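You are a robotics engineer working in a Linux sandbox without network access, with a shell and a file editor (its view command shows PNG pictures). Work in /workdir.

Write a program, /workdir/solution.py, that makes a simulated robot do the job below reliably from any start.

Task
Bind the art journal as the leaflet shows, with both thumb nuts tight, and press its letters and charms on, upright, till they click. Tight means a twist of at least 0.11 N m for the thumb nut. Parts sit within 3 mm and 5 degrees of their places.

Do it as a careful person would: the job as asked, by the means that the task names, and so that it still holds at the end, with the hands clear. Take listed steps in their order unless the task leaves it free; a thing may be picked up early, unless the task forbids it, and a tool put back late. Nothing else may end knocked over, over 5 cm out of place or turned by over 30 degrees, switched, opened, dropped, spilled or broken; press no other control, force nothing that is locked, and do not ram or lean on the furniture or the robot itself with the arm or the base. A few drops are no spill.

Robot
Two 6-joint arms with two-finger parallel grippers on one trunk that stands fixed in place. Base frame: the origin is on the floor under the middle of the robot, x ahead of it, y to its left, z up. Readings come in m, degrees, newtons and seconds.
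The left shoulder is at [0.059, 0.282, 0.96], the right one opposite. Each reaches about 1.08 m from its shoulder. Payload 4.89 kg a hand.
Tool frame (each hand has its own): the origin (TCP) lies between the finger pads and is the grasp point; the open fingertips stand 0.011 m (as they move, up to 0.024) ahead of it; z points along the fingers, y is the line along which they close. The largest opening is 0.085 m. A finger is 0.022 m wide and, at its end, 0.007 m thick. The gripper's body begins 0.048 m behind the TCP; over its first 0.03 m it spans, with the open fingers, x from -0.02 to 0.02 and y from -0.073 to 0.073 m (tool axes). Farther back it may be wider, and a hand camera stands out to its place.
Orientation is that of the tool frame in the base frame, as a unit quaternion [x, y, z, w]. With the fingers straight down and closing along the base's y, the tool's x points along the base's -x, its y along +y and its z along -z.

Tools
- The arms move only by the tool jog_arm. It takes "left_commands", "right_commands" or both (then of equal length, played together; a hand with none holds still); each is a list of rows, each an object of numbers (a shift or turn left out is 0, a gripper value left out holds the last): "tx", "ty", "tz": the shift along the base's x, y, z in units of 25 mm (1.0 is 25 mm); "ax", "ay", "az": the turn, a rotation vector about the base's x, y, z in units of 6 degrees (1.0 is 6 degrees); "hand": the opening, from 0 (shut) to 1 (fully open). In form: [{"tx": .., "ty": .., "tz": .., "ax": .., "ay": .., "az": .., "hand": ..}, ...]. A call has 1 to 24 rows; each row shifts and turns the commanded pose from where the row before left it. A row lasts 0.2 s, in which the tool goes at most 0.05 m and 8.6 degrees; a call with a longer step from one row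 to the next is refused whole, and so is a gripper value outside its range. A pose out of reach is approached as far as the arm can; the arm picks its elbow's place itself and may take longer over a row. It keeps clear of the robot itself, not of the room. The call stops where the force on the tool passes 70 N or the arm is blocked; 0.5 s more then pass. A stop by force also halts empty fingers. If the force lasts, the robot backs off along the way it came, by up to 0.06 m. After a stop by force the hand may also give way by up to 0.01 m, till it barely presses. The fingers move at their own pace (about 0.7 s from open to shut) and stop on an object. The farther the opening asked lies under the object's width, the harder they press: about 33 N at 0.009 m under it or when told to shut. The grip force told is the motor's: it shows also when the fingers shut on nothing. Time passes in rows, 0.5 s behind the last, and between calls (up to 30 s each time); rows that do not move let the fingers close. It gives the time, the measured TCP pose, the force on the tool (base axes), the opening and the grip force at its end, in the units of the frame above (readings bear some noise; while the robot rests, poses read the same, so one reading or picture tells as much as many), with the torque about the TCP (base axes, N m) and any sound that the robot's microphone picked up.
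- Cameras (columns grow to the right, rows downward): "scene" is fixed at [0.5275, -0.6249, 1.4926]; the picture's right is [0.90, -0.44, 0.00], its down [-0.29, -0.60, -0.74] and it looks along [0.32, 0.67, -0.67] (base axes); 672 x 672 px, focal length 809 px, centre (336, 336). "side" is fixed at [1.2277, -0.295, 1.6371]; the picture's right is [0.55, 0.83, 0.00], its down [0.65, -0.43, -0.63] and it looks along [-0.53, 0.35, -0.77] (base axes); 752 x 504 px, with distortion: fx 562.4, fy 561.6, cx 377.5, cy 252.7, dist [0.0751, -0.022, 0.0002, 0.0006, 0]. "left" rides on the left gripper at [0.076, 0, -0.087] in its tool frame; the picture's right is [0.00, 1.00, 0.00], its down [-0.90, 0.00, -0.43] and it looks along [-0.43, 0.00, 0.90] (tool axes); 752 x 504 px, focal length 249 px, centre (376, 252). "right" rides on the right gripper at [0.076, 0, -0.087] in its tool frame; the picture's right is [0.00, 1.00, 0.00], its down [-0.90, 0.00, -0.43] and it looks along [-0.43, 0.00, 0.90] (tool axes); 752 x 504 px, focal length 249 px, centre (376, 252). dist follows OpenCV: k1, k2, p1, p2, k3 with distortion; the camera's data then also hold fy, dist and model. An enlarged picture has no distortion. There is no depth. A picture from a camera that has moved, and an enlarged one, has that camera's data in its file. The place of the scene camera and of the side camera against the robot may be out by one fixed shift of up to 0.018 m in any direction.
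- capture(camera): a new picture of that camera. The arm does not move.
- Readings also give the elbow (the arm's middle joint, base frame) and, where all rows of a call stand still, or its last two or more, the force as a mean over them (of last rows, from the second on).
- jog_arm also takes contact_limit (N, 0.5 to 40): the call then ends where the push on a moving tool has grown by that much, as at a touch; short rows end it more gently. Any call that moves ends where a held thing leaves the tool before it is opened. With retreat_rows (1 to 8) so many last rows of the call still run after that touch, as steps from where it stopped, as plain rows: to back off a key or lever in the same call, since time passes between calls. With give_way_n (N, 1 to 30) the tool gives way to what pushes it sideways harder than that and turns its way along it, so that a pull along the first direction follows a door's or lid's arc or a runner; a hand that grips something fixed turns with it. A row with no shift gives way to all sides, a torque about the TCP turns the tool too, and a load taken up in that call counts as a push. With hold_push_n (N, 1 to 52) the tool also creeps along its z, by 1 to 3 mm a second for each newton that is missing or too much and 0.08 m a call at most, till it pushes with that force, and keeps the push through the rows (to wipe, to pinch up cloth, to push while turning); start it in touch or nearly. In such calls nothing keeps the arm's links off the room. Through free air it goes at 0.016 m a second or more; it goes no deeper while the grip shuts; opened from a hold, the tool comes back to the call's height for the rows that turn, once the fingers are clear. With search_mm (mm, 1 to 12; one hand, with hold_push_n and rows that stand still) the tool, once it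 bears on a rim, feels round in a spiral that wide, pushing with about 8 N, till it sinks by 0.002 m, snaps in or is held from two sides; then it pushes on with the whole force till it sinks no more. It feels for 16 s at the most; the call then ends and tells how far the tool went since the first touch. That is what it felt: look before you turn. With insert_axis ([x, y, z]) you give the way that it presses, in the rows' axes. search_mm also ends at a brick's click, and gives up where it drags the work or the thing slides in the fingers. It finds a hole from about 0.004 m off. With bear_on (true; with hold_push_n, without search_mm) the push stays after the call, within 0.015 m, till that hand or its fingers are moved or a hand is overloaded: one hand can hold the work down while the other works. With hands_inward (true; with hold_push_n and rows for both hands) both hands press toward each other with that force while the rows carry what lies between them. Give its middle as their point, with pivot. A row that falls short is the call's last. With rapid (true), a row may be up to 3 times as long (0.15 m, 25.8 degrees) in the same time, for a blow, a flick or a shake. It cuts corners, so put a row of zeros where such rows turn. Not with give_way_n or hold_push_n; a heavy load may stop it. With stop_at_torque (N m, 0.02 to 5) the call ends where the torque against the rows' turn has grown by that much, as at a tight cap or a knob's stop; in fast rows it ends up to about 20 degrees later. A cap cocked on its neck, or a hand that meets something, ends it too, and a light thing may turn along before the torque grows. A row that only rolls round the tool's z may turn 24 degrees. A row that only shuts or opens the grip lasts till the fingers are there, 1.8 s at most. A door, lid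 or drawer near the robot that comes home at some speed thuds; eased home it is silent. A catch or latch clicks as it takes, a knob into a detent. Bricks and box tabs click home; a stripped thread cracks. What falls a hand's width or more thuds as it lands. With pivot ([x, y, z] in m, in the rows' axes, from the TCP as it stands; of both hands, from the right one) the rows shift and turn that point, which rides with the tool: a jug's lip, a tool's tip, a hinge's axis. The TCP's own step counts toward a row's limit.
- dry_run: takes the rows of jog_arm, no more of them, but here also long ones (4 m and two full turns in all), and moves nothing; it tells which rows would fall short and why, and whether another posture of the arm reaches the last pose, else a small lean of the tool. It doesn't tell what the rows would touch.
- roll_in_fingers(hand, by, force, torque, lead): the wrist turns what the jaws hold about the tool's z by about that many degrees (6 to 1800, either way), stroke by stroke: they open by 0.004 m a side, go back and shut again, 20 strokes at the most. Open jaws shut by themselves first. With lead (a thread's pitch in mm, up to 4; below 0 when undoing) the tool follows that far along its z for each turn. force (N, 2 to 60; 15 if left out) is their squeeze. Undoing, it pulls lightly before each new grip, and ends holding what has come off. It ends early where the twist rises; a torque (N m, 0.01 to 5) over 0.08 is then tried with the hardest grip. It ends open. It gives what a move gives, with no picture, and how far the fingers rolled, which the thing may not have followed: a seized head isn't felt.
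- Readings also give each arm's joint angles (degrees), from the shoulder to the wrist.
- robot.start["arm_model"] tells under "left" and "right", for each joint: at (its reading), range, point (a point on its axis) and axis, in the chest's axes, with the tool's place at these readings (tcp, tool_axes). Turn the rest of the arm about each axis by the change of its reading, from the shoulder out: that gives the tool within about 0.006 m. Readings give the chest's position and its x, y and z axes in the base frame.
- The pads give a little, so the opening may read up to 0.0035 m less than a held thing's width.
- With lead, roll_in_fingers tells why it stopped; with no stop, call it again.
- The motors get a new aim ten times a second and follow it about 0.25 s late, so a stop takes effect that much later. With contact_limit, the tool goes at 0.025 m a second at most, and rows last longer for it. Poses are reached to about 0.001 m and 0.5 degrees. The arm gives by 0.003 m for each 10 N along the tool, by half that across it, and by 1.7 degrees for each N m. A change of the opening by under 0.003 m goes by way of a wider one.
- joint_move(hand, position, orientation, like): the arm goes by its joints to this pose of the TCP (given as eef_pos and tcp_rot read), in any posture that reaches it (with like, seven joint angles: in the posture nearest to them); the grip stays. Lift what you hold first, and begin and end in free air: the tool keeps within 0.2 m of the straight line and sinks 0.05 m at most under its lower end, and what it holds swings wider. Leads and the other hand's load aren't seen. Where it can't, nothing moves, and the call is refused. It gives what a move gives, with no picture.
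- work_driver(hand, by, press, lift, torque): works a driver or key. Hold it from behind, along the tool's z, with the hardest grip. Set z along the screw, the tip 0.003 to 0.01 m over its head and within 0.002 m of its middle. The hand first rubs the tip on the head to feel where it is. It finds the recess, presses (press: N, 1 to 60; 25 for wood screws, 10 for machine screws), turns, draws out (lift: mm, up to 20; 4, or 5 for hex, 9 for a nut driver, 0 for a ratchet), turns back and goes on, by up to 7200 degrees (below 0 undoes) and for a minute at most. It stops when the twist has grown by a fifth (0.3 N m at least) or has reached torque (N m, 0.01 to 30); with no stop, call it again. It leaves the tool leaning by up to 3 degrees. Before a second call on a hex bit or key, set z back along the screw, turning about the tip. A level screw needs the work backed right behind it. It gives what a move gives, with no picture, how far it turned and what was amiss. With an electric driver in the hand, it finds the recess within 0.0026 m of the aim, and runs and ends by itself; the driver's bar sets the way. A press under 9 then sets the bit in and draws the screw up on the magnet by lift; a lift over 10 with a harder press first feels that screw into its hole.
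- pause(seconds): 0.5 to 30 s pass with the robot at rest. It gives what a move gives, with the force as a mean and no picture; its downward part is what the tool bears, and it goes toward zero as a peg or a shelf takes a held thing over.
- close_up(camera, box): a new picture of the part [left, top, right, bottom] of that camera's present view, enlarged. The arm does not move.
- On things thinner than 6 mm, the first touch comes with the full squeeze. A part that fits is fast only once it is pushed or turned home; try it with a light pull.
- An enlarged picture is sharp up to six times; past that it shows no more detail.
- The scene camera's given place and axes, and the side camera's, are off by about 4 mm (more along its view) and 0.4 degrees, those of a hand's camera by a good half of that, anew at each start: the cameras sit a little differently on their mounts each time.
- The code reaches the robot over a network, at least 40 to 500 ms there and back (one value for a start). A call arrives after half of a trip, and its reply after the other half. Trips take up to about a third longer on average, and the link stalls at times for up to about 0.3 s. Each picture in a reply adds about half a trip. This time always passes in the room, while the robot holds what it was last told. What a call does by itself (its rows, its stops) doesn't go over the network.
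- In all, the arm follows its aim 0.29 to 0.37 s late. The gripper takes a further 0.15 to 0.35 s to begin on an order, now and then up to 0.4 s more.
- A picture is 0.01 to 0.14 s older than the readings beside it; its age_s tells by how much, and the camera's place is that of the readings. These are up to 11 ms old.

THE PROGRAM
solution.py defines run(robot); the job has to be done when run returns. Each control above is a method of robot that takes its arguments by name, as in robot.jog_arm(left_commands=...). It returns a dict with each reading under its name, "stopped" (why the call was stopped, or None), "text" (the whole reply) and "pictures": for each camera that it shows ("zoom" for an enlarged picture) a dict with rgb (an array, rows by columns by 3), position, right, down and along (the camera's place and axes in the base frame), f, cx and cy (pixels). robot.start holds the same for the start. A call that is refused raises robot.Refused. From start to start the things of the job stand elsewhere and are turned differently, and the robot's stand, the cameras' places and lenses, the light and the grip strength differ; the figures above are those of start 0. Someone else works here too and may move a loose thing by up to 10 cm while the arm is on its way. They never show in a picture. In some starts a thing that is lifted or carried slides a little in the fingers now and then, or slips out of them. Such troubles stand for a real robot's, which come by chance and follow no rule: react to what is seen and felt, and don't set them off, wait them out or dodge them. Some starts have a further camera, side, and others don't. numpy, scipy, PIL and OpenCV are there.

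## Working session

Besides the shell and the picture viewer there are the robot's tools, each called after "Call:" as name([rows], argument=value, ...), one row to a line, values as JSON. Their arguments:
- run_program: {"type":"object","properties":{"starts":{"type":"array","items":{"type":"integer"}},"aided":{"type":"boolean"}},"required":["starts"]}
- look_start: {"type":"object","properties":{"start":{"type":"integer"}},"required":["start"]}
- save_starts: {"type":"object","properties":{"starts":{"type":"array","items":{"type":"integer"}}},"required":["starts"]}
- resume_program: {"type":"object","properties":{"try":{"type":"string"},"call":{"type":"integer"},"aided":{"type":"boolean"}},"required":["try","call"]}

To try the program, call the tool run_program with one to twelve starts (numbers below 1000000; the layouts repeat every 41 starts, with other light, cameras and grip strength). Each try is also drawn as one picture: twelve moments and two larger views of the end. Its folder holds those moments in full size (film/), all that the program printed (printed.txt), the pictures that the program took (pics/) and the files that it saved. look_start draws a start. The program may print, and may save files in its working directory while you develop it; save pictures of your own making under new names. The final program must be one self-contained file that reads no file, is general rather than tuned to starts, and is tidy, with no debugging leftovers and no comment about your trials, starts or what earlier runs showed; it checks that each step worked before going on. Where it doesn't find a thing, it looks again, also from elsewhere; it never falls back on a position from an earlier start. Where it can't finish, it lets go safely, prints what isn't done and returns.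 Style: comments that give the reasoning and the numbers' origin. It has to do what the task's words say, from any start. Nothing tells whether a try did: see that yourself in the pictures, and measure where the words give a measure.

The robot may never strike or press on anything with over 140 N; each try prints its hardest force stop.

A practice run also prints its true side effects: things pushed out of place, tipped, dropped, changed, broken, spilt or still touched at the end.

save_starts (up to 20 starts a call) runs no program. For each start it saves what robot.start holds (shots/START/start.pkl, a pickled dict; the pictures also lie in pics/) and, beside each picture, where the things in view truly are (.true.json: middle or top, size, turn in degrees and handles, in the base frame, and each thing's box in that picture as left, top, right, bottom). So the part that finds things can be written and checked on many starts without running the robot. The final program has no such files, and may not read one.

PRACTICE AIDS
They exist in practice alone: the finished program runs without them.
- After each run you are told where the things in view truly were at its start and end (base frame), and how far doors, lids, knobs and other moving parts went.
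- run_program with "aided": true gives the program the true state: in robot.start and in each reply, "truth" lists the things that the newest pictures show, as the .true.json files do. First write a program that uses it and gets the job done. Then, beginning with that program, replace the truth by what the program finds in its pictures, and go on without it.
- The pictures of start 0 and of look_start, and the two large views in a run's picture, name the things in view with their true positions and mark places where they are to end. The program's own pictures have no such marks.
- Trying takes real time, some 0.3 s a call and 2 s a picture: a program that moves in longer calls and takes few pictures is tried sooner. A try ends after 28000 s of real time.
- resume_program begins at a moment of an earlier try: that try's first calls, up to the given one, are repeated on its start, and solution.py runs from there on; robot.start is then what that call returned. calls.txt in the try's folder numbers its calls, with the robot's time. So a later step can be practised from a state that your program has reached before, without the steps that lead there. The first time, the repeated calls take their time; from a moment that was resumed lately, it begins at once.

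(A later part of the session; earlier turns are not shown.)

```bash
cd /workdir && cat src/65_handling.py src/80_job.py
```

```text
# ======================================================================
# Picking up, setting down and dragging
# ======================================================================

def confirm(arm, bench, part):
    """The part as it shows to the hand that is about to take it."""
    view, solids = arm.look(part.surroundings()), bench.solids(part)
    # One picture tells little of height and tilt, so those are mostly kept.
    seen = measure(part.kind, part.pose, [Scan(view, solids)], solids, (3, 3, 0.7, 1.5, 1.5, 4), Pose(R=part.pose.R.T))
    if seen.support < 0.4 or seen.merit < 0.12 or np.linalg.norm(seen.pose.p - part.pose.p) > 4 * MM:
        raise Mishap(f"the {part.kind.name} is not where it was seen", part.pose.p)
    return seen


def pick_up(bench, grasp):
    arm, part, tool = grasp.arm, grasp.part, grasp.tool
    park(arm.other, bench)
    travel(arm, bench, tool.shifted(-APPROACH * tool.R[:, 2]), grasp.opening, rest=2)
    seen = confirm(arm, bench, part)
    tool, part.pose = seen.pose @ part.pose.inverse() @ tool, seen.pose
    bench.failed_grasps.append(tool)
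    arm.move(tool.shifted(-0.025 * tool.R[:, 2]), tool, step=0.01, limit=4)
    if (tool.p - arm.pose.p) @ tool.R[:, 2] > 2 * MM:
        back_off(arm)
        raise Mishap(f"the fingers do not get round the {part.kind.name}", part.pose.p)
    # The jaws centre the part; along them it stays where it lay.
    short = arm.pose.local(tool.p) * (1, 0, 1)
    arm.grip(0)
    width = np.ptp(between_pads(grasp.load.pose(part.kind.skin))[:, 1])
    if not (-3.5 * MM < arm.opening - width < 2 * MM or not grasp.direct and arm.opening > 2 * MM):
        arm.grip(grasp.opening)
        back_off(arm)
        raise Mishap(f"the jaws did not shut on the {part.kind.name} as they should", part.pose.p)
    bench.loose.remove(part)
    arm.load = grasp.load.at(grasp.load.pose.shifted(short))
    if arm.opening < width - 3.5 * MM:
        # It lay askew and has swung round between the pads.
        side = arm.load.pose.R[:, np.argmin(np.abs(part.kind.size - arm.opening))]
        arm.load.pose = Pose(arm.load.pose.p, least_turn(side, EY * np.sign(side[1])) @ arm.load.pose.R)
    if not arm.move(arm.pose.shifted(0.025 * EZ), step=0.01, limit=12):
        raise Mishap(f"the {part.kind.name} is caught on something", part.pose.p)
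    bench.failed_grasps.pop()


def back_off(arm, distance=APPROACH):
    arm.move(arm.pose.shifted(-distance * arm.pose.R[:, 2]), step=0.015)


def free_places(bench, kind, yaw):
    """Poses for the part to lie flat in, each with a cost that is lower for
    more room round it, nearer the robot and on the mat."""
    places = [(x, y, 0) for x in range(-70, 41, 10) for y in range(-130, 390, 10)]
    places += [(x, y, TABLE_TOP) for x in range(-70, 41, 10) for y in range(450, 491, 10)]
    places = np.array(places, float)
    outline = np.c_[kind.skin[::len(kind.skin) // 40, :2], np.full(len(kind.skin[::len(kind.skin) // 40]), 3 * MM)]
    points = bench.frame(places[:, None] * MM + outline @ turn(EZ, yaw).T)
    obstacles = [solid for solid in bench.solids() if solid.name not in ("table", "mat")]
    room = np.min([solid.distance(points).min(1) for solid in obstacles], axis=0) / MM
    spans = bench.place_of(points)
    fits = (room > 4) & (np.abs(spans[..., 0]).max(1) < MAT_SIZE[0] / 2 - 2) & (
        np.abs(spans[..., 1] - MAT_SIZE[1] / 2).min(1) > np.where(places[:, 2] < 0, 20, 5))
    costs = 2 * np.maximum(30 - room, 0) + 0.15 * np.abs(places[:, 0] + 30) + 15 * (places[:, 2] < 0)
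    return [(cost, bench.level(x, y, z + kind.size[2] / MM / 2, yaw)) for cost, (x, y, z) in zip(costs[fits], places[fits])]


def set_down(arm, bench):
    """Lays the load in a free place, as nearly flat as the hand can lean."""
    load, solids = arm.load, bench.solids()
    opening = min(arm.opening + 10 * MM, FULL_OPENING)
    spheres, options = arm.spheres(arm.opening, opening), []
    for yaw in range(0, 360, 45):
        places = sorted(free_places(bench, load.kind, yaw), key=lambda place: place[0])
        for flip, most_lean in itertools.product((0, 180) if load.kind.plain else (0,), (45, 35, 22, 10)):
            axes = bench.frame.R @ turn(EZ, yaw) @ turn(EX, flip) @ load.pose.R.T
            lean = angle_between(axes[:, 2], -EZ)
            tilt = max(0, lean - most_lean)
            axes = turn(np.cross(axes[:, 2] + 0.01 * axes[:, 0], -EZ), tilt) @ axes
            # Either the part or the fingers come down on the ground first.
            underside = -(load.spheres()[:, :3] @ axes[2]).min()
            lowest = (spheres[:, 3] - spheres[:, :3] @ axes[2]).max()
            cost = tilt + 0.3 * (lean - tilt) + 0.1 * abs(lean_and_yaw(axes)[1]) + 3 * (lowest - underside) / MM
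            for more, place in places[:150:3]:
                point = place.p - (axes @ load.pose.p) * (1, 1, 0) + EZ * (lowest - load.kind.size[2] / 2)
                options.append((cost + more + 30 * np.linalg.norm(point - arm.pose.p), Pose(point, axes), place))
    for _, tool, place in sorted(options, key=lambda option: option[0]):
        ways = [tool.shifted(EZ * up - tool.R[:, 2] * back) for up, back in ((0.004, 0), (0.02, 0), (0.004, 0.02), (0, APPROACH))]
        if min(map(arm.slack, ways)) > 6 * MM and clearance(spheres, ways, solids).min() > 3 * MM:
            break
    else:
        raise Trouble(f"there is no room to set the {load.kind.name} down")
    travel(arm, bench, tool.shifted(0.02 * EZ))
    arm.move(tool.shifted(-3 * MM * EZ), step=0.005, limit=3)
    arm.release(opening)
    back_off(arm)
    bench.loose.append(load.at(place))
    return place.p


def drag(crew, bench, part):
    """Draws a part that the jaws cannot get round to a place where they can,
    with the shut fingers pressing on it. Gives that place."""
    solids, body = bench.solids(part), part.spheres()
    touching = min(0, clearance(body, [Pose()], solids)[0]) - 0.7 * MM
    length = unit(part.pose.R[:, 0] * (1, 1, 0))
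    # It must not near the table's edge by more than is safe.
    brink = min(bench.place_of(part.pose.p)[0] - 1, TABLE_FRONT + 12)
    ways = [unit(way * (1, 1, 0)) for axes in (bench.frame.R, turn(EZ, part.pose.yaw))
            for way in (axes @ turn(EZ, degrees) @ EX for degrees in range(0, 360, 45))]
    for distance, way in itertools.product((0.02, 0.035, 0.06, 0.1, 0.15, 0.22, 0.3, 0.38), ways):
        moved = part.at(part.pose.shifted(distance * way))
        shifts = [Pose(way * along) for along in np.arange(2 * MM, distance + MM, 4 * MM)]
        if (bench.place_of(moved.pose.p)[0] < brink or clearance(body, shifts, solids).min() < touching
                or not best_grasp(crew, bench, moved, without=[part], roomy=True)):
            continue
        # Drawn by its leading end, a long part follows straight.
        middle = part.pose.p + length * (length @ way) * max(0, part.kind.size[0] / 2 - 0.02)
        downhill = part.pose.R[:, 2] * (1, 1, 0)
        middle = middle + unit(downhill) * min(6 * MM, 0.02 * np.linalg.norm(downhill))
        for lean, yaw, arm in itertools.product((0, 10, 20, 30), (0, 180), (crew.left, crew.right)):
            axes = turn(np.cross(EZ, unit(arm.shoulder - middle)), lean) @ hand_axes(part.pose.yaw + yaw)
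            tools = [Pose(middle + EZ * up - axes[:, 2] * fingertip(0), axes) for up in np.arange(0, 0.03, 0.5 * MM)]
            tool = tools[np.argmax(clearance(hand_spheres(0), tools, part.boxes()) > 0)]
            path = [tool.shifted(shift.p) for shift in [Pose()] + shifts]
            if min(map(arm.slack, path)) > 6 * MM and clearance(hand_spheres(0), path, solids).min() > 0:
                park(arm.other, bench)
                travel(arm, bench, tool.shifted(0.03 * EZ), opening=0, rest=2)
                seen = confirm(arm, bench, part)
                arm.move(tool.shifted(seen.pose.p - part.pose.p - 5 * MM * EZ), step=0.005, limit=4)
                arm.jog([{}] * 5, hold_push_n=6)
                # Slowly at first, so that the fingers follow as it slips off what it leans on.
                arm.jog(arm.rows_through([arm.pose.shifted(0.016 * way)], 0.0015), hold_push_n=6)
                arm.jog(arm.rows_through([arm.pose.shifted((distance - 0.012) * way)], 0.01), hold_push_n=6)
                arm.move(arm.pose.shifted(0.04 * EZ))
                part.pose = moved.pose
                return moved.pose.p
    return None


def look_round(crew, bench, point, radius=0.11):
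    take_stock(bench, views_round(crew, bench, point, radius))


def restage(crew, bench, grasp):
    """Moves a part to a free place, where it lies better."""
    pick_up(bench, grasp)
    look_round(crew, bench, set_down(grasp.arm, bench), 0.04 + grasp.part.kind.size.max() / 2.5)


def free_up(crew, bench, part):
    """Makes one move towards getting a grasp on a part that has none."""
    above = lying_on(bench, part)
    near = sorted((other for other in bench.loose if other is not part and other.kind in SMALL_KINDS),
                  key=lambda other: clearance(part.spheres(), [Pose()], other.boxes())[0])[:3]
    for other in above + near:
        if other in above or best_grasp(crew, bench, part, without=[other], roomy=True):
            grasp = None if part in lying_on(bench, other) and other not in above else best_grasp(crew, bench, other)
            if grasp:
                return restage(crew, bench, grasp)
    for other in above + [part] + near:
        point = drag(crew, bench, other)
        if point is not None:
            return look_round(crew, bench, point)
    raise Mishap(f"there is no way to take hold of the {part.kind.name}", part.pose.p)


def fetch(crew, bench, kind, seats):
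    """Gets a part of the kind into a hand, held so that it can be put into
    one of the seats. Gives that hand's arm."""
    for _ in range(8):
        look_for(crew, bench, kind)
        # The ones that lie flattest and were seen best are the likeliest to do.
        parts = sorted(bench.lying(kind), key=lambda part: part.pose.tilt - 30 * part.support)
        grasps = []
        for part in parts:
            if not lying_on(bench, part) and not any(grasp.direct and grasp.cost < 35 for grasp in grasps):
                grasps += filter(None, [best_grasp(crew, bench, part, seats)])
        if not grasps:
            free_up(crew, bench, parts[0])
            continue
        grasp = min(grasps, key=lambda grasp: grasp.cost)
        if not grasp.direct:
            restage(crew, bench, grasp)
            continue
        pick_up(bench, grasp)
        return grasp.arm
    raise Trouble(f"the {kind.name} cannot be got into a hand the right way up")
# ======================================================================
# The job
# ======================================================================

def clear_the_way(crew, bench):
    """Moves out the parts that the finished stack would shut in."""
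    finished = Bench(bench.frame)
    finished.stack_top, finished.rack_unseen = POST_TIP, False
    for _ in range(6):
        finished.loose = [part for part in bench.loose if part.kind in SHEETS]
        near = [part for part in bench.loose if part.kind in SMALL_KINDS
                and clearance(part.spheres(), [Pose()], bench.jig())[0] < 0.025]
        shut_in = [part for part in near if not best_grasp(crew, finished, part, roomy=True)]
        if not shut_in:
            return
        grasp = None if lying_on(bench, shut_in[0]) else best_grasp(crew, bench, shut_in[0])
        if grasp:
            restage(crew, bench, grasp)
        else:
            free_up(crew, bench, shut_in[0])


def recover(crew, bench, mishap):
    """Frees the hands and sees how things lie where the mishap was."""
    points = [mishap.point]
    for arm in (crew.left, crew.right):
        if arm.load and arm.load.kind not in SHEETS:
            points.append(set_down(arm, bench))
    if not crew.right.load:
        for point in points:
            look_round(crew, bench, np.r_[point[:2], bench.frame.p[2] + 0.01], 0.14)


def persist(crew, bench, step, *details):
    """Does a step of the job, beginning it anew after each mishap."""
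    mishap = None
    for _ in range(8):
        try:
            if mishap:
                recover(crew, bench, mishap)
            return step(crew, bench, *details)
        except Mishap as latest:
            print(f"Trying again: {latest}.")
            mishap = latest
    raise Trouble(str(mishap))


def bind_journal(crew, bench):
    persist(crew, bench, clear_the_way)
    for sheet, strip in zip(SHEETS, [STRIP] * len(PAGES) + [BAR]):
        persist(crew, bench, bind_sheet, sheet)
        persist(crew, bench, lay_strip, strip)
    for post in POSTS:
        persist(crew, bench, screw_nut, post)
    cover = persist(crew, bench, measure_cover)
    for ornament in ORNAMENTS:
        persist(crew, bench, press_ornament, cover, *ornament)


def run(robot):
    crew = Crew(robot)
    bench = survey(crew)
    try:
        bind_journal(crew, bench)
        print("The journal is bound and its letters and charms are on.")
    except Trouble as trouble:
        print(f"Stopped: {trouble}.")
    for arm in (crew.left, crew.right):
        park(arm, bench)
```

```bash
cd /workdir && cat src/70_fitting.py; cat tools/spy.py exp/full.py
```

```text
# ======================================================================
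# Putting a held part into its seat
# ======================================================================

def held(arm):
    """The load, with its pose in the base frame."""
    return arm.load.at(arm.pose @ arm.load.pose)


def measure_load(arm, bench, views):
    """Sees how the load sits in the fingers; it may have slid or turned
    between the pads. Gives how far (m) any of it is from where it was thought."""
    kind, before = arm.load.kind, held(arm)
    solids = bench.solids()
    scans = [Scan(view, solids) for view in views]
    pads = arm.load.pose.inverse() @ Pose(EZ * 0.015)
    # A single picture hardly tells a shift along its line of sight.
    leeway = (3, 0.4, 0.7, 0.4, 1.5, 0.4) if len(views) == 1 and kind not in SHEETS else (4, 1, 4, 1, 5, 1)
    part = measure(kind, before.pose, scans, solids, leeway, pads)
    starts = [before.pose @ pads @ Pose(np.array([x, 0, z]) * MM, turn(EY, degrees)) @ pads.inverse()
              for x, z, degrees in itertools.product((-5, 0, 5), (-4, 0, 4, 8), range(-20, 21, 4))]
    for pose in climb(kind, scans, starts, 3, 0.4, np.array([1, 0.1, 1, 0.1, 1, 0.1]), pads)[:2]:
        other = measure(kind, pose, scans, solids, (4, 0.6, 4, 0.6, 5, 0.6), pads)
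        if other.rank > part.rank + 0.06:
            part = other
    if part.support < 0.3:
        raise Mishap(f"the {kind.name} does not show in the fingers", before.pose.p)
    arm.load = part.at(arm.pose.inverse() @ part.pose)
    return np.linalg.norm(part.pose(kind.probes) - before.pose(kind.probes), axis=1).max()


def watch_load(arm, bench, closely):
    """Measures the load with the cameras that see it; closely, with both."""
    part, views = held(arm), []
    if closely or part.kind in SHEETS:
        eye = bench.at(5, 35, 310) if part.kind in SHEETS else part.pose.p + bench.frame.R @ [-0.1, -0.17 * arm.side, 0.13]
        views.append(view_from(arm.other, bench, part.surroundings(0.012), eye))
    if closely or part.kind not in SHEETS:
        views.append(arm.look(part.surroundings(0.012)))
    return measure_load(arm, bench, views)


def align(arm, pose, about):
    """Brings the load to the pose. The arm's aim turns in half degrees, so
    straight moves then centre the point that matters."""
    arm.move(pose @ arm.load.pose.inverse(), step=0.02, rest=2)
    for _ in range(2):
        miss = (pose(about) - held(arm).pose(about)) * (1, 1, 0)
        if np.abs(miss).max() > 0.62 * MM:
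            arm.move(arm.pose.shifted(miss), rest=2)


def engage(arm, bench, mouth, depth, about=np.zeros(3), force=3):
    """Lowers the load onto its posts or its stud, which it meets in the pose
    mouth, by up to depth. Where it stands on them instead, it looks again and
    tries a millimetre to each side."""
    hover = mouth.shifted(6 * MM * EZ)
    travel(arm, bench, hover @ arm.load.pose.inverse(), rest=2)
    sides = [(0, 0)] * 3 + [(1, 0), (-1, 0), (0, 1), (0, -1), (0, 0), (1, 1), (-1, -1), (1, -1), (-1, 1), (2, 0), (-2, 0)]
    for attempt, side in enumerate(sides):
        if side == (0, 0):
            if watch_load(arm, bench, attempt > 1) > 3 * MM and attempt < 2 and arm.load.kind not in SHEETS:
                watch_load(arm, bench, True)
            tool = hover @ arm.load.pose.inverse()
            if arm.slack(tool) < 2 * MM or clearance(hand_spheres(round(arm.opening / MM)), [tool], bench.solids())[0] < MM:
                raise Mishap(f"the {arm.load.kind.name} has turned too far in the fingers", hover.p)
        align(arm, mouth.shifted(np.r_[side, 3] * MM), about)
        heard = len(arm.crew.sounds)
        arm.move(arm.pose.shifted(-(depth + 3 * MM) * EZ), step=0.003, limit=force)
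        if "snap" in "".join(arm.crew.sounds[heard:]) or (mouth(about) - held(arm).pose(about))[2] > min(0.55 * depth, 4 * MM):
            return
        arm.move(arm.pose.shifted(EZ * (hover(about) - held(arm).pose(about))[2]), rest=1)
    raise Mishap(f"the {arm.load.kind.name} does not go on", hover.p)


def lower(arm, bench, opening, tool):
    """Goes down from the pose as far as the opened fingers will have room."""
    drops = np.arange(0, 60) * MM
    room = clearance(hand_spheres(round(opening / MM)), [tool.shifted(-drop * EZ) for drop in drops],
                     [solid for solid in bench.solids() if solid.name != "post"])
    return arm.move(tool.shifted(-drops[max(0, np.argmax(np.r_[room, 0] < 2 * MM) - 1)] * EZ), step=0.005, limit=5)


# ======================================================================
# Pages, cover, strips and bar
# ======================================================================

SPINE = np.array([0, POSTS[0][1], 0]) * MM


def take_sheet(crew, bench, sheet):
    """The right hand grips the sheet by its near edge and lifts it out of the rack."""
    arm, kind = crew.right, sheet.kind
    # The hand comes in nearly level, high enough for its body to clear the
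    # table's edge. On a page it grips the picture panel too.
    axes = turn(EX, 90) @ hand_axes(0, 74)
    panel = 0 if kind is COVER else 4 * MM
    tip = np.array([kind.overlap - kind.size[0] / 2, -24 * MM, panel / 2])
    in_sheet = Pose(tip - axes[:, 2] * fingertip(kind.size[2] + panel), axes)
    park(crew.left, bench)
    travel(arm, bench, sheet.pose @ in_sheet @ Pose(-APPROACH * EZ), opening=0.022, rest=2)
    view, solids = arm.look(sheet.surroundings()), bench.solids(sheet)
    if measure(kind, sheet.pose, [Scan(view, solids)], solids, (2, 1, 2, 1, 1, 1)).support < 0.2:
        raise Mishap(f"the {kind.name} is not in its slot", sheet.pose.p)
    if not arm.move(sheet.pose @ in_sheet, limit=6, step=0.01):
        back_off(arm)
        raise Mishap(f"the fingers do not get round the {kind.name}", sheet.pose.p)
    arm.grip(0)
    if not -3.5 * MM < arm.opening - kind.size[2] - panel < 2 * MM:
        arm.grip(0.022)
        back_off(arm)
        raise Mishap(f"the jaws did not shut on the {kind.name} as they should", sheet.pose.p)
    bench.loose.remove(sheet)
    arm.load = sheet.at(in_sheet.inverse())
    arm.move(arm.pose.shifted(0.03 * EZ), arm.pose.shifted(0.14 * EZ), step=0.02)
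    return arm


def bind_sheet(crew, bench, kind):
    """Threads a page or the cover onto the posts."""
    arm = crew.right
    if not arm.load:
        take_sheet(crew, bench, bench.lying(kind)[0])
    half = kind.size[2] / MM / 2
    engage(arm, bench, bench.level(0, 0, POST_TIP + half), 5 * MM, SPINE, force=4)
    # With its spine dipped it goes farther down the posts before the lower
    # finger meets the stack. It slides down the rest when it is let go.
    hinge = Pose(held(arm).pose(SPINE), bench.frame.R)
    lower(arm, bench, 0.014, hinge @ Pose(R=turn(EX, -6)) @ hinge.inverse() @ arm.pose)
    sheet = held(arm)
    arm.release(0.014)
    arm.move(arm.pose.shifted(-APPROACH * arm.pose.R[:, 2]), step=0.012)
    top = bench.stack_top + (0 if kind is PAGES[0] else STRIP.size[2] / MM) + 2 * half
    seat = bench.level(0, 0, top - half)
    view, solids = crew.left.look(sheet.at(seat).surroundings(0.012)), bench.solids()
    seen = measure(kind, seat, [Scan(view, solids)], solids, (2, 2, 4, 3, 1, 1))
    if seen.support < 0.35 or np.abs((seen.pose(SPINE) - seat(SPINE))[:2]).max() > 2.5 * MM:
        raise Mishap(f"the {kind.name} is not on the posts", seat.p)
    bench.fitted.append(sheet.at(seat))
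    bench.stack_top, bench.on_top = top, sheet.at(seat).boxes()[1:]


def lay_strip(crew, bench, kind):
    """Threads a spacer strip or the spine bar onto the posts and pats it down."""
    half = kind.size[2] / MM / 2
    seats = [bench.level(0, POSTS[0][1], POST_TIP - 9 + half, yaw) for yaw in (0, 180)]
    arm = fetch(crew, bench, kind, seats)
    opening = arm.opening + 6 * MM
    seat = serves(arm, arm.load, arm.opening, seats, bench.solids()) or seats[0]
    engage(arm, bench, seat.shifted(9 * MM * EZ), 8 * MM)
    lower(arm, bench, opening, arm.pose)
    if watch_load(arm, bench, False) > 5 * MM:
        arm.move(arm.pose.shifted(EZ * (bench.at(0, 0, POST_TIP + 15) - held(arm).pose.p)[2]), step=0.01)
        raise Mishap(f"the {kind.name} stands on a post", seat.p)
    strip = arm.load.at(bench.level(0, POSTS[0][1], bench.stack_top + half))
    arm.release(opening)
    bench.fitted.append(strip)
    # The shut fingertips, pressed on its middle, tell how high the stack is.
    axes = arm.pose.R
    touch = Pose(strip.pose.p + EZ * (half * MM + PAD_HALF_WIDTH * abs(axes[2, 0])) - axes[:, 2] * fingertip(0), axes)
    arm.move(arm.pose.shifted(0.022 * EZ))
    arm.move(touch.shifted(0.015 * EZ), opening=0, rest=3)
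    arm.move(touch.shifted(-4 * MM * EZ), step=0.005, limit=8)
    proud = (arm.pose.p - touch.p)[2]
    arm.move(arm.pose.shifted(EZ * (bench.at(0, 0, POST_TIP + 35) - arm.pose.p)[2]))
    bench.on_top += strip.boxes()
    if abs(proud) > 2.5 * MM:
        raise Trouble(f"the {kind.name} lies {proud / MM:.0f} mm off its height")


# ======================================================================
# Thumb nuts
# ======================================================================

NUT_PITCH = 0.8 * MM
NUT_SINKS = 2.8         # mm that a nut drops over a post's tip before its thread bears
TIGHT = 0.17            # N m; the task asks for 0.11


def stroke_range(arm, bench, tip):
    """The least lean with which the hand can go far round a nut, and the
    first and last yaw of such a stroke; None if there is no such lean."""
    solids = [solid for solid in bench.solids() if np.linalg.norm((solid.pose.p - tip)[:2]) > 5 * MM]
    for lean in (0, 6, 10, 14, 18, 24):
        yaws = arm.unwound(Pose(tip, DOWN))[1] + np.arange(200, -201, -10)
        tools = [stroke_pose(tip, lean, yaw) for yaw in yaws]
        free = clearance(hand_spheres(27), tools, solids) > 1.5 * MM
        free &= [arm.slack(tool) > 3 * MM and abs(arm.unwound(tool)[1] - yaw) < 5 for tool, yaw in zip(tools, yaws)]
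        runs = [list(run) for ok, run in itertools.groupby(range(len(yaws)), lambda k: free[k]) if ok]
        run = max(runs, key=len, default=[])
        if len(run) > 9:
            return lean, yaws[run[0]], yaws[run[-1]]
    return None


def stroke_pose(tip, lean, yaw):
    """The tool on an upright nut, the fingertips' lower corner at the height of tip."""
    axes = hand_axes(yaw, lean)
    return Pose(tip + EZ * PAD_HALF_WIDTH * math.sin(math.radians(lean)) - axes[:, 2] * fingertip(NUT.size[0]), axes)


def swing(arm, axis, degrees, step):
    """Rows that turn the hand about the upright line through a point."""
    count = max(1, math.ceil(abs(degrees) / step))
    places = [axis + turn(EZ, degrees * k / count) @ (arm.pose.p - axis) for k in range(count + 1)]
    return [dict(zip(("tx", "ty", "tz", "az"), np.r_[(b - a) / ROW_SHIFT, degrees / count / ROW_TURN].tolist()))
            for a, b in zip(places, places[1:])]


def screw_nut(crew, bench, post):
    """Sets a thumb nut on the post and turns it down till it is tight."""
    half = NUT.size[2] / MM / 2
    bar_top = bench.stack_top + BAR.size[2] / MM
    seats = [bench.level(*post, POST_TIP + half, yaw) for yaw in range(0, 360, 30)]
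    arm = fetch(crew, bench, NUT, seats)
    engage(arm, bench, serves(arm, arm.load, arm.opening, seats, bench.solids()) or seats[0], (NUT_SINKS + 1.5) * MM)
    nut = arm.load.at(bench.level(*post, bar_top + half))
    axis = nut.pose.p
    arm.jog(swing(arm, axis, -40, 8), hold_push_n=3)
    arm.release(0.027)
    bench.fitted.append(nut)
    bench.on_top += nut.boxes()
    tip = bench.at(*post, bar_top + 3)
    lean, first, last = stroke_range(arm, bench, tip)
    turned, due = 40, (POST_TIP - NUT_SINKS - bar_top) * MM / NUT_PITCH * 360
    while turned < 1.6 * due:
        start = stroke_pose(tip, lean, first)
        arm.move(start, step=0.02, rest=1)
        miss = tip - arm.pose(EZ * fingertip(NUT.size[0]))
        arm.grip(0)
        step = 6 if turned + first - last > due - 300 else 8 if lean else 20
        ran = arm.jog(swing(arm, axis, last - first, step), hold_push_n=3, stop_at_torque=TIGHT)
        turned += first - arm.unwound(arm.pose)[1]
        if not ran:
            arm.jog([{}] * 3, hold_push_n=3)
            break
        arm.grip(0.027)
    arm.grip(0.027)
    arm.move(arm.pose.shifted(0.04 * EZ))


# ======================================================================
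# Letters and charms
# ======================================================================

def measure_cover(crew, bench):
    """The cover's pose; its holes leave it some play on the posts."""
    cover = next(part for part in bench.fitted if part.kind is COVER)
    park(crew.right, bench)
    views = [view_from(crew.left, bench, cover.surroundings(0.012), bench.at(*eye)) for eye in ((-20, 60, 290), (-120, -60, 260))]
    solids = [solid for solid in bench.solids() if solid.name != COVER.name and solid.name != "stack"]
    fit = fit_edges(COVER.edges, cover.pose, views, (2, 1.3, 0.9, 0.7), (1, 1, 2, 2, 1, 1), solids)
    if fit.support > 0.4:
        cover.pose = fit.pose
    return cover


def press_ornament(crew, bench, cover, kind, x, y):
    """Presses a letter or a charm onto its stud till it clicks."""
    seat = cover.pose @ Pose([x * MM, y * MM, (COVER.size[2] + kind.size[2]) / 2])
    arm = fetch(crew, bench, kind, [seat])
    heard = len(crew.sounds)
    engage(arm, bench, seat.shifted(4 * MM * EZ), 5 * MM, force=5)
    for force in (10, 20):
        if "snap" not in "".join(crew.sounds[heard:]):
            arm.jog([{}] * 6, hold_push_n=force)
    if "snap" not in "".join(crew.sounds[heard:]):
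        arm.move(arm.pose.shifted(0.02 * EZ), step=0.01)
        raise Mishap(f"the {kind.name} does not click", seat.p)
    ornament = arm.load.at(seat)
    arm.release(arm.opening + 5 * MM)
    bench.fitted.append(ornament)
    bench.on_top += ornament.boxes()
    back_off(arm, 0.03)
"""dev wrapper: logs what the program does; saves views"""
import sol, dbg, time, pickle, traceback, cv2, numpy as np
from sol import *
from dbg import log
S=dict(crew=None,bench=None,views=[],truth=[],depth=0,t0=time.time())
def now(): return S['crew'].readings['time_s'] if S['crew'] else 0
def L(*a): log(f'{now():7.1f}'+' '*S['depth'],*a)
def place(p): return S['bench'].place_of(p).round(1) if S['bench'] else (np.array(p)*1000).round(1)
def terr(p):
    T=[t for t in S['truth'] if t['name'][:5]==p.kind.name[:5] or (p.kind in SHEETS and t['name'][:4]==p.kind.name[:4])]
    if not T: return ''
    t=min(T,key=lambda t:np.linalg.norm(p.pose.p-t['centre'])); d=(p.pose.p-t['centre'])*1000
    return f" | err{d.round(1)} ty{t.get('yaw',0)+90:.0f} tt{t.get('tilt',0)}"
def pd(p): return f"{p.kind.name} {place(p.pose.p)} y{p.pose.yaw:.1f} t{p.pose.tilt:.1f} s{p.support:.2f} m{p.merit:.2f}"+terr(p)
def gd(g):
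    if g is None: return 'NONE'
    l,y=lean_and_yaw(g.tool.R)
    return f"{g.arm.name[0]} {'D' if g.direct else 'restage'} c{g.cost:.0f} yaw{y:.0f} lean{np.degrees(np.linalg.norm(l)):.0f} o{g.opening*1000:.0f} in{(g.load.pose.p*1000).round(1)}"
def st(arm): return f"{arm.name[0]} p{place(arm.pose.p)} F{arm.reading('contact_force')} T{arm.reading('wrist_torque')} w{arm.opening*1000:.1f}/{arm.reading('gripper_force')}"
def wrap(name,before=None,after=None,owner=sol,nest=False):
    f=getattr(owner,name)
    def g(*a,**k):
        if before: before(*a,**k)
        S['depth']+=nest
        try: r=f(*a,**k)
        finally: S['depth']-=nest
        if after: after(r,*a,**k)
        return r
    setattr(owner,name,g)
def snap():
    b=S['bench']
    return None if b is None else dict(frame=b.frame,stack_top=b.stack_top,on_top=list(b.on_top),rack_unseen=b.rack_unseen,
        loose=[(p.kind.name,p.pose,p.support,p.merit) for p in b.loose],fitted=[(p.kind.name,p.pose) for p in b.fitted],
        loads={a.name:(a.load.kind.name,a.load.pose) for a in (S['crew'].left,S['crew'].right) if a.load},
        mounts={a.name:a.mount for a in (S['crew'].left,S['crew'].right)},failed=list(b.failed_grasps))
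def on_look(v,arm,*a):
    S['truth']=S.get('last',{}).get('truth',[]) or []
    v.n=len(S['views']); S['views'].append((v,now(),snap(),S['truth']))
def dump():
    out=[]
    for v,t,sn,tr in S['views']:
        if not hasattr(v,'jpg'): v.jpg=cv2.imencode('.jpg',v.rgb,[1,96,cv2.IMWRITE_JPEG_SAMPLING_FACTOR,cv2.IMWRITE_JPEG_SAMPLING_FACTOR_444])[1]
        out.append(dict(jpg=v.jpg,f=v.f,centre=v.centre,pose=v.pose,tool=v.tool,hands=v.hands,who=v.arm.name,t=t,snap=sn,truth=tr))
    pickle.dump(dict(views=out,end=snap()),open('V.pkl','wb'))
def install(robot):
    cu=robot.close_up
    def close_up(**k):
        S['last']=cu(**k); return S['last']
    class P:
        def __getattr__(s,n): return close_up if n=='close_up' else getattr(robot,n)
    wrap('__init__',after=lambda r,c,*a:S.update(crew=c),owner=Crew)
    def noted(r,c,reply):
        if reply.get('heard'): L('HEARD',reply['heard'])
        s=reply.get('stopped')
        if s and 'changed by as much' not in s: L('STOP',s[:150])
    wrap('note',after=noted,owner=Crew)
    wrap('look',after=on_look,owner=Arm)
    wrap('find_bench',after=lambda r,c:S.update(bench=r[0]))
    wrap('survey',after=lambda b,c:L('bench',(b.frame.p*1000).round(1),round(b.frame.yaw,2),[p.kind.name[:3] for p in b.loose[:6]],[round(p.support,2) for p in b.loose[:6]]))
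    def stock0(b,vs): S['before']={id(p):p for p in b.loose}; S['old']=[(p.kind,p.pose.p) for p in b.loose]; S['truth']=[t for v in vs for t in S['views'][v.n][3]]
    def stock1(r,b,vs):
        L('stock views',[v.n for v in vs],'missing',[k.name for k in SMALL_KINDS+SHEETS if b.missing(k)])
        for p in b.loose:
            if p.kind in SMALL_KINDS and not any(k is p.kind and np.linalg.norm(q-p.pose.p)<.001 for k,q in S['old']): L('   ',pd(p))
    wrap('take_stock',stock0,stock1)
    wrap('persist',before=lambda c,b,step,*d:L('=====',step.__name__,[getattr(x,'name',None) or (x if np.ndim(x) or isinstance(x,int) else '') for x in d],f'real {time.time()-S["t0"]:.0f}'),after=lambda *a:dump())
    wrap('__init__',after=lambda r,m,text,p:L('MISHAP',text,place(p),'view',len(S['views'])-1,st(S['crew'].left),st(S['crew'].right)),owner=Mishap)
    wrap('pick_up',lambda b,g:L('pick',pd(g.part),'->',gd(g)),lambda r,b,g:L('picked',st(g.arm)),nest=True)
    wrap('confirm',after=lambda r,arm,b,p:L('confirm',len(S['views'])-1,pd(r)))
    wrap('set_down',lambda arm,b:L('set_down',arm.load.kind.name),lambda r,arm,b:L('set at',place(r),st(arm),'lean',round(angle_between(arm.pose.R[:,2],-EZ))),nest=True)
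    wrap('drag',lambda c,b,p:L('drag',pd(p)),lambda r,c,b,p:L('dragged to',None if r is None else place(r)),nest=True)
    wrap('free_up',lambda c,b,p:L('free_up',pd(p)),nest=True)
    def ml0(arm,b,vs): S['was']=arm.load.pose
    def ml1(r,arm,b,vs):
        d=(arm.load.pose.p-S['was'].p)*1000; w=np.degrees(rotvec(arm.load.pose.R@S['was'].R.T))
        L('load',[v.n for v in vs],f'moved {r*1000:.1f}',d.round(1),w.round(1),pd(sol.held(arm)))
    wrap('measure_load',ml0,ml1)
    wrap('align',after=lambda r,arm,pose,about:L('aligned',place(sol.held(arm).pose(about)),'want',place(pose(about)),f'yaw {wrapped(sol.held(arm).pose.yaw-pose.yaw):.1f} tilt {sol.held(arm).pose.tilt:.1f}'))
    def moved(r,arm,*poses,**k):
        if k.get('limit') and not r: L('touch',st(arm),'short',((poses[-1].p-arm.pose.p)*1000).round(1))
    wrap('move',after=moved,owner=Arm)
    def jogged(r,arm,rows,**k):
        if 'hold_push_n' in k: L('push',len(rows),r,st(arm),f'yaw {arm.unwound(arm.pose)[1]:.0f}')
    wrap('jog',after=jogged,owner=Arm)
    wrap('engage',after=lambda r,arm,*a,**k:L('engaged',place(sol.held(arm).pose.p)),nest=True)
    wrap('lower',after=lambda r,arm,*a:L('lowered',r,place(sol.held(arm).pose.p)))
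    wrap('stroke_range',after=lambda r,*a:L('strokes',r))
    wrap('measure_cover',after=lambda r,*a:L('cover',pd(r)))
    def measured(r,kind,pose,scans,*a,**k):
        if kind in SHEETS and len(scans)==1 and not S['crew'].right.load: L('sheet',scans[0].view.n,pd(r))
    wrap('measure',after=measured)
    return P()
def spied(robot,job=None):
    try: (job or sol.run)(install(robot))
    except BaseException:
        L(traceback.format_exc()); print(traceback.format_exc()[-300:])
    finally: dump(); L('END real',round(time.time()-S['t0']),'cpu',round(time.process_time()))
import spy
def run(robot): spy.spied(robot)
```

```bash
cd /workdir && ls runs/018_start19 && cut -c1-190 runs/018_start19/log.txt | head -90
```

```text
V.pkl
calls.txt
film
film.png
log.txt
pics
printed.txt
solution.py
  123.5 stock views [21, 22, 23, 24, 25, 26, 27, 28] missing ['heart charm', 'books charm']
  123.5     letter D [-109.1  128.8    3.8] y56.0 t34.0 s0.86 m0.67 | err[-0.3 -0.1  0.7] ty51 tt35
  123.5     letter D [-79. 192.   5.] y69.8 t0.0 s0.90 m0.56 | err[29.9 63.1  1.9] ty51 tt35
  123.5     letter A [  34.1 -123.     5. ] y-76.5 t0.0 s0.90 m0.59 | err[-0.1  0.1 -0.1] ty-77 tt0
  123.5     spine bar [ 16.9 -96.1   3.5] y1.7 t0.0 s0.96 m0.82 | err[-0.3  0.   0.4] ty2 tt0
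  123.5     spacer strip [ 88.  260.2  10.5] y91.4 t3.3 s0.86 m0.81 | err[-0.2  0.3 -0.7] ty91 tt3
  123.5     spacer strip [ 42. 325.  10.] y90.0 t0.0 s0.83 m0.81 | err[-0.2  0.2 -0.1] ty90 tt0
  123.5     spacer strip [115.8 323.2   2.4] y106.1 t7.2 s0.82 m0.82 | err[-0.3  0.4  0.3] ty106 tt7
  123.5     spacer strip [-47.9  87.1   7.5] y9.9 t39.7 s0.98 m0.75 | err[-0.1  0.2  0.4] ty190 tt39
  123.5     spacer strip [-81. 385.  10.] y84.9 t0.0 s0.78 m0.82 | err[-0.1  0.1 -0.1] ty85 tt0
  123.5     bear charm [ 73.2 214.9   5. ] y-0.7 t0.0 s0.60 m0.54
  123.5     thumb nut [-25.4 139.    6. ] y143.8 t0.0 s0.82 m0.65 | err[-0.5  0.1 -0.1] ty9 tt0
  123.5     thumb nut [-33.3 214.9   6. ] y2.2 t0.0 s0.79 m0.61 | err[-0.4  0.  -0.1] ty0 tt0
  123.5 bench [857.8  10.1 788.9] -0.0 ['gre', 'fro', 'pin', 'pur', 'yel', 'blu'] [0.42, 0.65, 0.54, 0.52, 0.37, 0.45]
  123.5 ===== clear_the_way [] real 183
  123.5 ===== bind_sheet ['pink page'] real 183
  145.6 sheet 37 pink page [  -0.9 -250.6   55.1] y-0.9 t90.5 s0.30 m0.12 | err[-1.  -3.4  1. ] ty180 tt91
  161.6  load [38] moved 1.3 [ 0.9 -0.4  0.7] [ 0.2  0.  -0.1] pink page [ 1.3 -0.5 91.3] y-0.1 t0.4 s0.83 m0.47 | err[ 0.2  0.6 -1.9] ty0 tt0
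  163.9  aligned [-0.4 43.7 88.1] want [-0.  44.  87.5] yaw 0.1 tilt 0.3
  165.4 engaged [-0.1 -0.2 80.5]
  167.3 lowered True [ 0.   0.  52.2]
  170.5 sheet 39 pink page [-1.6 -0.6 34.8] y-0.9 t0.1 s0.84 m0.32 | err[ 0.2 -0.4 -2.3] ty-1 tt0
  170.5 ===== lay_strip ['spacer strip'] real 256
  170.5 pick spacer strip [ 42. 325.  10.] y90.0 t0.0 s0.83 m0.81 | err[-0.2  0.2 -0.1] ty90 tt0 -> l D c9 yaw90 lean0 o28 in[ 0.   0.  21.2]
  178.9  confirm 40 spacer strip [ 42.  325.3   9.7] y90.0 t0.1 s0.99 m0.66 | err[-0.1  0.4 -0.4] ty90 tt0
  186.1 picked l p[ 42.1 325.9  55.3] F[0.0, -0.5, 0.0] T[0.05, 0.02, 0.03] w18.0/24.0
  190.4  load [41] moved 0.5 [ 0.2  0.1 -0.2] [-0.  -0.2  0. ] spacer strip [-1.1 43.5 92.3] y0.1 t0.4 s0.91 m0.52 | err[-0.3 -0.3 -0.8] ty0 tt1
  192.9  aligned [-0.5 43.7 88.1] want [-0.  44.  88.5] yaw -0.3 tilt 0.4
  194.6 engaged [-0.2 43.8 76.7]
  196.9 lowered True [-0.4 43.9 46.1]
  196.9 load [42] moved 0.3 [0.2 0.  0.1] [ 0.  -0.1  0.1] spacer strip [-0.5 44.  46. ] y-0.4 t0.4 s0.87 m0.49 | err[ 0.3  0.1 -0.1] ty0 tt0
  205.1 ===== bind_sheet ['yellow page'] real 312
  212.6 sheet 43 yellow page [   0.4 -340.1   54. ] y-0.3 t89.9 s0.43 m0.10 | err[ 0.2 -3.  -0.2] ty180 tt91
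  230.3  load [44] moved 0.8 [-0.2 -0.4 -0.6] [0.1 0.1 0.1] yellow page [-0.7 -0.9 90.1] y0.0 t0.3 s0.83 m0.48 | err[-0.8  0.3 -2. ] ty0 tt0
  232.6  aligned [ 0.5 43.9 86.7] want [-0.  44.  87.5] yaw 0.0 tilt 0.3
  234.1 engaged [ 0.3 -0.1 79. ]
  235.8 lowered True [ 0.1  0.8 57.8]
  239.2 sheet 45 yellow page [-1.6  0.1 41.5] y-1.0 t0.2 s0.86 m0.57 | err[-0.7  0.2 -2.6] ty-1 tt0
  239.2 ===== lay_strip ['spacer strip'] real 384
  239.2 pick spacer strip [-81. 385.  10.] y84.9 t0.0 s0.78 m0.82 | err[-0.1  0.1 -0.1] ty85 tt0 -> l D c10 yaw85 lean0 o28 in[ 0.   0.  22.7]
  247.7  confirm 46 spacer strip [-80.9 385.3   9.7] y84.9 t0.3 s0.98 m0.65 | err[ 0.   0.4 -0.4] ty85 tt0
  254.8 picked l p[-80.5 384.9  57. ] F[-0.6, 0.4, 0.7] T[0.0, 0.02, 0.01] w17.8/23.9
  259.3  load [47] moved 0.9 [ 0.5  0.2 -0.2] [-0.   0.4 -0.1] spacer strip [-1.6 44.1 91.5] y-0.2 t0.3 s0.87 m0.53 | err[0.3 0.2 0.4] ty0 tt0
  261.6  aligned [-0.1 44.4 88.5] want [-0.  44.  88.5] yaw -0.2 tilt 0.3
  263.2 engaged [ 0.2 44.3 77.1]
  265.3 lowered True [ 0.  44.3 50.4]
  265.3 load [48] moved 0.3 [ 0.3  0.  -0.1] [-0.  -0.1  0. ] spacer strip [-0.3 44.3 50.5] y-0.2 t0.2 s0.85 m0.48 | err[-0.4  0.4  0.4] ty0 tt1
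  273.8 ===== bind_sheet ['green page'] real 447
  281.2 sheet 49 green page [   0.2 -160.1   54.4] y-1.3 t90.2 s0.48 m0.12 | err[ 0.  -3.   0.2] ty180 tt92
  296.5  load [50] moved 1.9 [ 0.8 -0.2  0.3] [0.2 0.7 0.2] green page [-0.5 -0.1 90. ] y0.4 t0.3 s0.82 m0.44 | err[-0.6 -0.  -2.2] ty0 tt0
  300.5  aligned [ 0.1 43.5 86.6] want [-0.  44.  87.5] yaw 0.4 tilt 0.3
  302.0 engaged [ 0.5 -0.2 79. ]
  303.5 lowered True [ 0.9  0.4 65.2]
  306.9 sheet 51 green page [-1.1 -0.4 47.8] y-0.9 t0.1 s0.80 m0.49 | err[-0.3 -0.3 -2.3] ty-1 tt0
  306.9 ===== lay_strip ['spacer strip'] real 522
  306.9 pick spacer strip [ 88.  260.2  10.5] y91.4 t3.3 s0.86 m0.81 | err[-0.2  0.3 -0.7] ty91 tt3 -> l D c11 yaw-89 lean0 o28 in[ 0.  0. 22.]
  315.4  confirm 52 spacer strip [ 88.2 260.1  10.1] y91.5 t3.1 s0.97 m0.58 | err[ 0.1  0.2 -1. ] ty91 tt3
  322.4 picked l p[ 87.8 260.3  58.1] F[-0.3, 0.0, -0.3] T[-0.02, -0.01, -0.04] w18.0/24.1
  326.7  load [53] moved 0.6 [-0.3  0.1 -0.5] [-0. -0. -0.] spacer strip [ 0.7 44.9 92.2] y-179.8 t0.3 s0.89 m0.55 | err[-0.5  0.1 -0.9] ty180 tt0
  331.9  aligned [-0.6 43.4 87.6] want [-0.  44.  88.5] yaw 0.1 tilt 0.3
  333.6 engaged [-0.4 43.6 76.3]
  335.5 lowered True [-0.3 43.8 56.9]
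  335.5 load [54] moved 0.5 [-0.2  0.1  0.2] [ 0.  -0.2 -0.1] spacer strip [-0.2 43.8 56.7] y-179.8 t0.2 s0.93 m0.54 | err[ 0.7 -0.1 -0.4] ty180 tt1
  342.7 touch l p[ 0.9 44.6 77.3] F[-0.1, -0.4, 0.9] T[0.02, -0.01, -0.01] w0.0/14.3 short [ 0.6 -0.5 -4.6]
  344.0 ===== bind_sheet ['blue page'] real 605
  351.2 sheet 55 blue page [   1.3 -385.5   53.8] y-0.1 t91.7 s0.61 m0.16 | err[ 1.2 -3.4 -0.3] ty180 tt92
  368.9  load [56] moved 1.7 [ 0.4 -0.6 -1.1] [ 0.3  0.2 -0. ] blue page [-1.5 -0.2 89.2] y-0.0 t0.7 s0.82 m0.50 | err[ 0.3 -0.1 -1.9] ty0 tt1
  371.2  aligned [ 0.1 43.8 87. ] want [-0.  44.  87.5] yaw -0.0 tilt 0.2
  372.7 engaged [ 0.2 -0.2 79.7]
  374.0 lowered True [-0.4  0.1 70.2]
  377.2 sheet 57 blue page [-1.3 -0.1 54.1] y-1.0 t0.1 s0.78 m0.53 | err[-0.4 -0.  -2. ] ty-1 tt0
  377.2 ===== lay_strip ['spacer strip'] real 693
  377.2 pick spacer strip [115.8 323.2   2.4] y106.1 t7.2 s0.82 m0.82 | err[-0.3  0.4  0.3] ty106 tt7 -> l D c25 yaw-74 lean5 o28 in[-18.   -0.   24.6]
  385.2  confirm 58 spacer strip [116.1 323.    2. ] y106.1 t7.2 s0.98 m0.56 | err[-0.1  0.1 -0.1] ty106 tt7
  392.4 picked l p[109.7 341.7  49.9] F[-0.9, -0.7, -0.6] T[-0.02, -0.03, -0.04] w17.7/23.7
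  397.3  load [59] moved 0.8 [-0.4  0.2 -0. ] [-0.  -0.4 -0.1] spacer strip [ 1.  43.8 92. ] y179.8 t0.4 s0.91 m0.44 | err[-0.1 -0.1 -0.1] ty180 tt3
  402.5  aligned [ 0.4 43.3 88.8] want [-0.  44.  88.5] yaw 0.3 tilt 0.3
  404.0  touch l p[-22.4  43.2 104.9] F[-0.7, -0.3, 0.4] T[-0.02, 0.0, 0.01] w17.7/23.9 short [ 0.  -0.2 -7.1]
  405.3  load [60] moved 0.1 [ 0. -0.  0.] [0. 0. 0.] spacer strip [ 0.5 43.5 92. ] y-179.8 t0.3 s0.90 m0.45 | err[ 0.3 -0.4 -0.1] ty180 tt3
  408.9  aligned [-0.2 44.3 87.8] want [-0.  44.  88.5] yaw 0.2 tilt 0.3
  410.6 engaged [-0.3 44.3 76.8]
  412.1 lowered True [-0.3 44.3 65.4]
  412.1 load [61] moved 0.5 [-0.1  0.   0.3] [ 0.  -0.2  0. ] spacer strip [-0.1 44.3 65.2] y-179.8 t0.4 s0.90 m0.40 | err[ 0.7  0.4 -1. ] ty180 tt3
  419.2 touch l p[-4.5 44.1 84.7] F[-0.1, 0.2, 1.7] T[-0.03, -0.02, 0.02] w0.2/19.0 short [-0.5 -0.2 -4.8]
  420.3 ===== bind_sheet ['purple page'] real 780
  427.6 sheet 62 purple page [  -0.9 -294.4   54.9] y-0.3 t90.3 s0.46 m0.12 | err[-1.1 -2.3  0.8] ty180 tt92
  443.9  load [63] moved 2.1 [ 1.4 -0.3  1.2] [ 0.3  0.1 -0. ] purple page [ 1.4  1.6 91. ] y0.1 t0.5 s0.83 m0.57 | err[ 0.2 -0.3 -2.1] ty0 tt0
  449.1  aligned [-0.6 44.1 87.5] want [-0.  44.  87.5] yaw 0.1 tilt 0.1
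  450.6 engaged [-0.3 -0.2 79.4]
  451.7 lowered True [-0.4  0.5 77.6]
```

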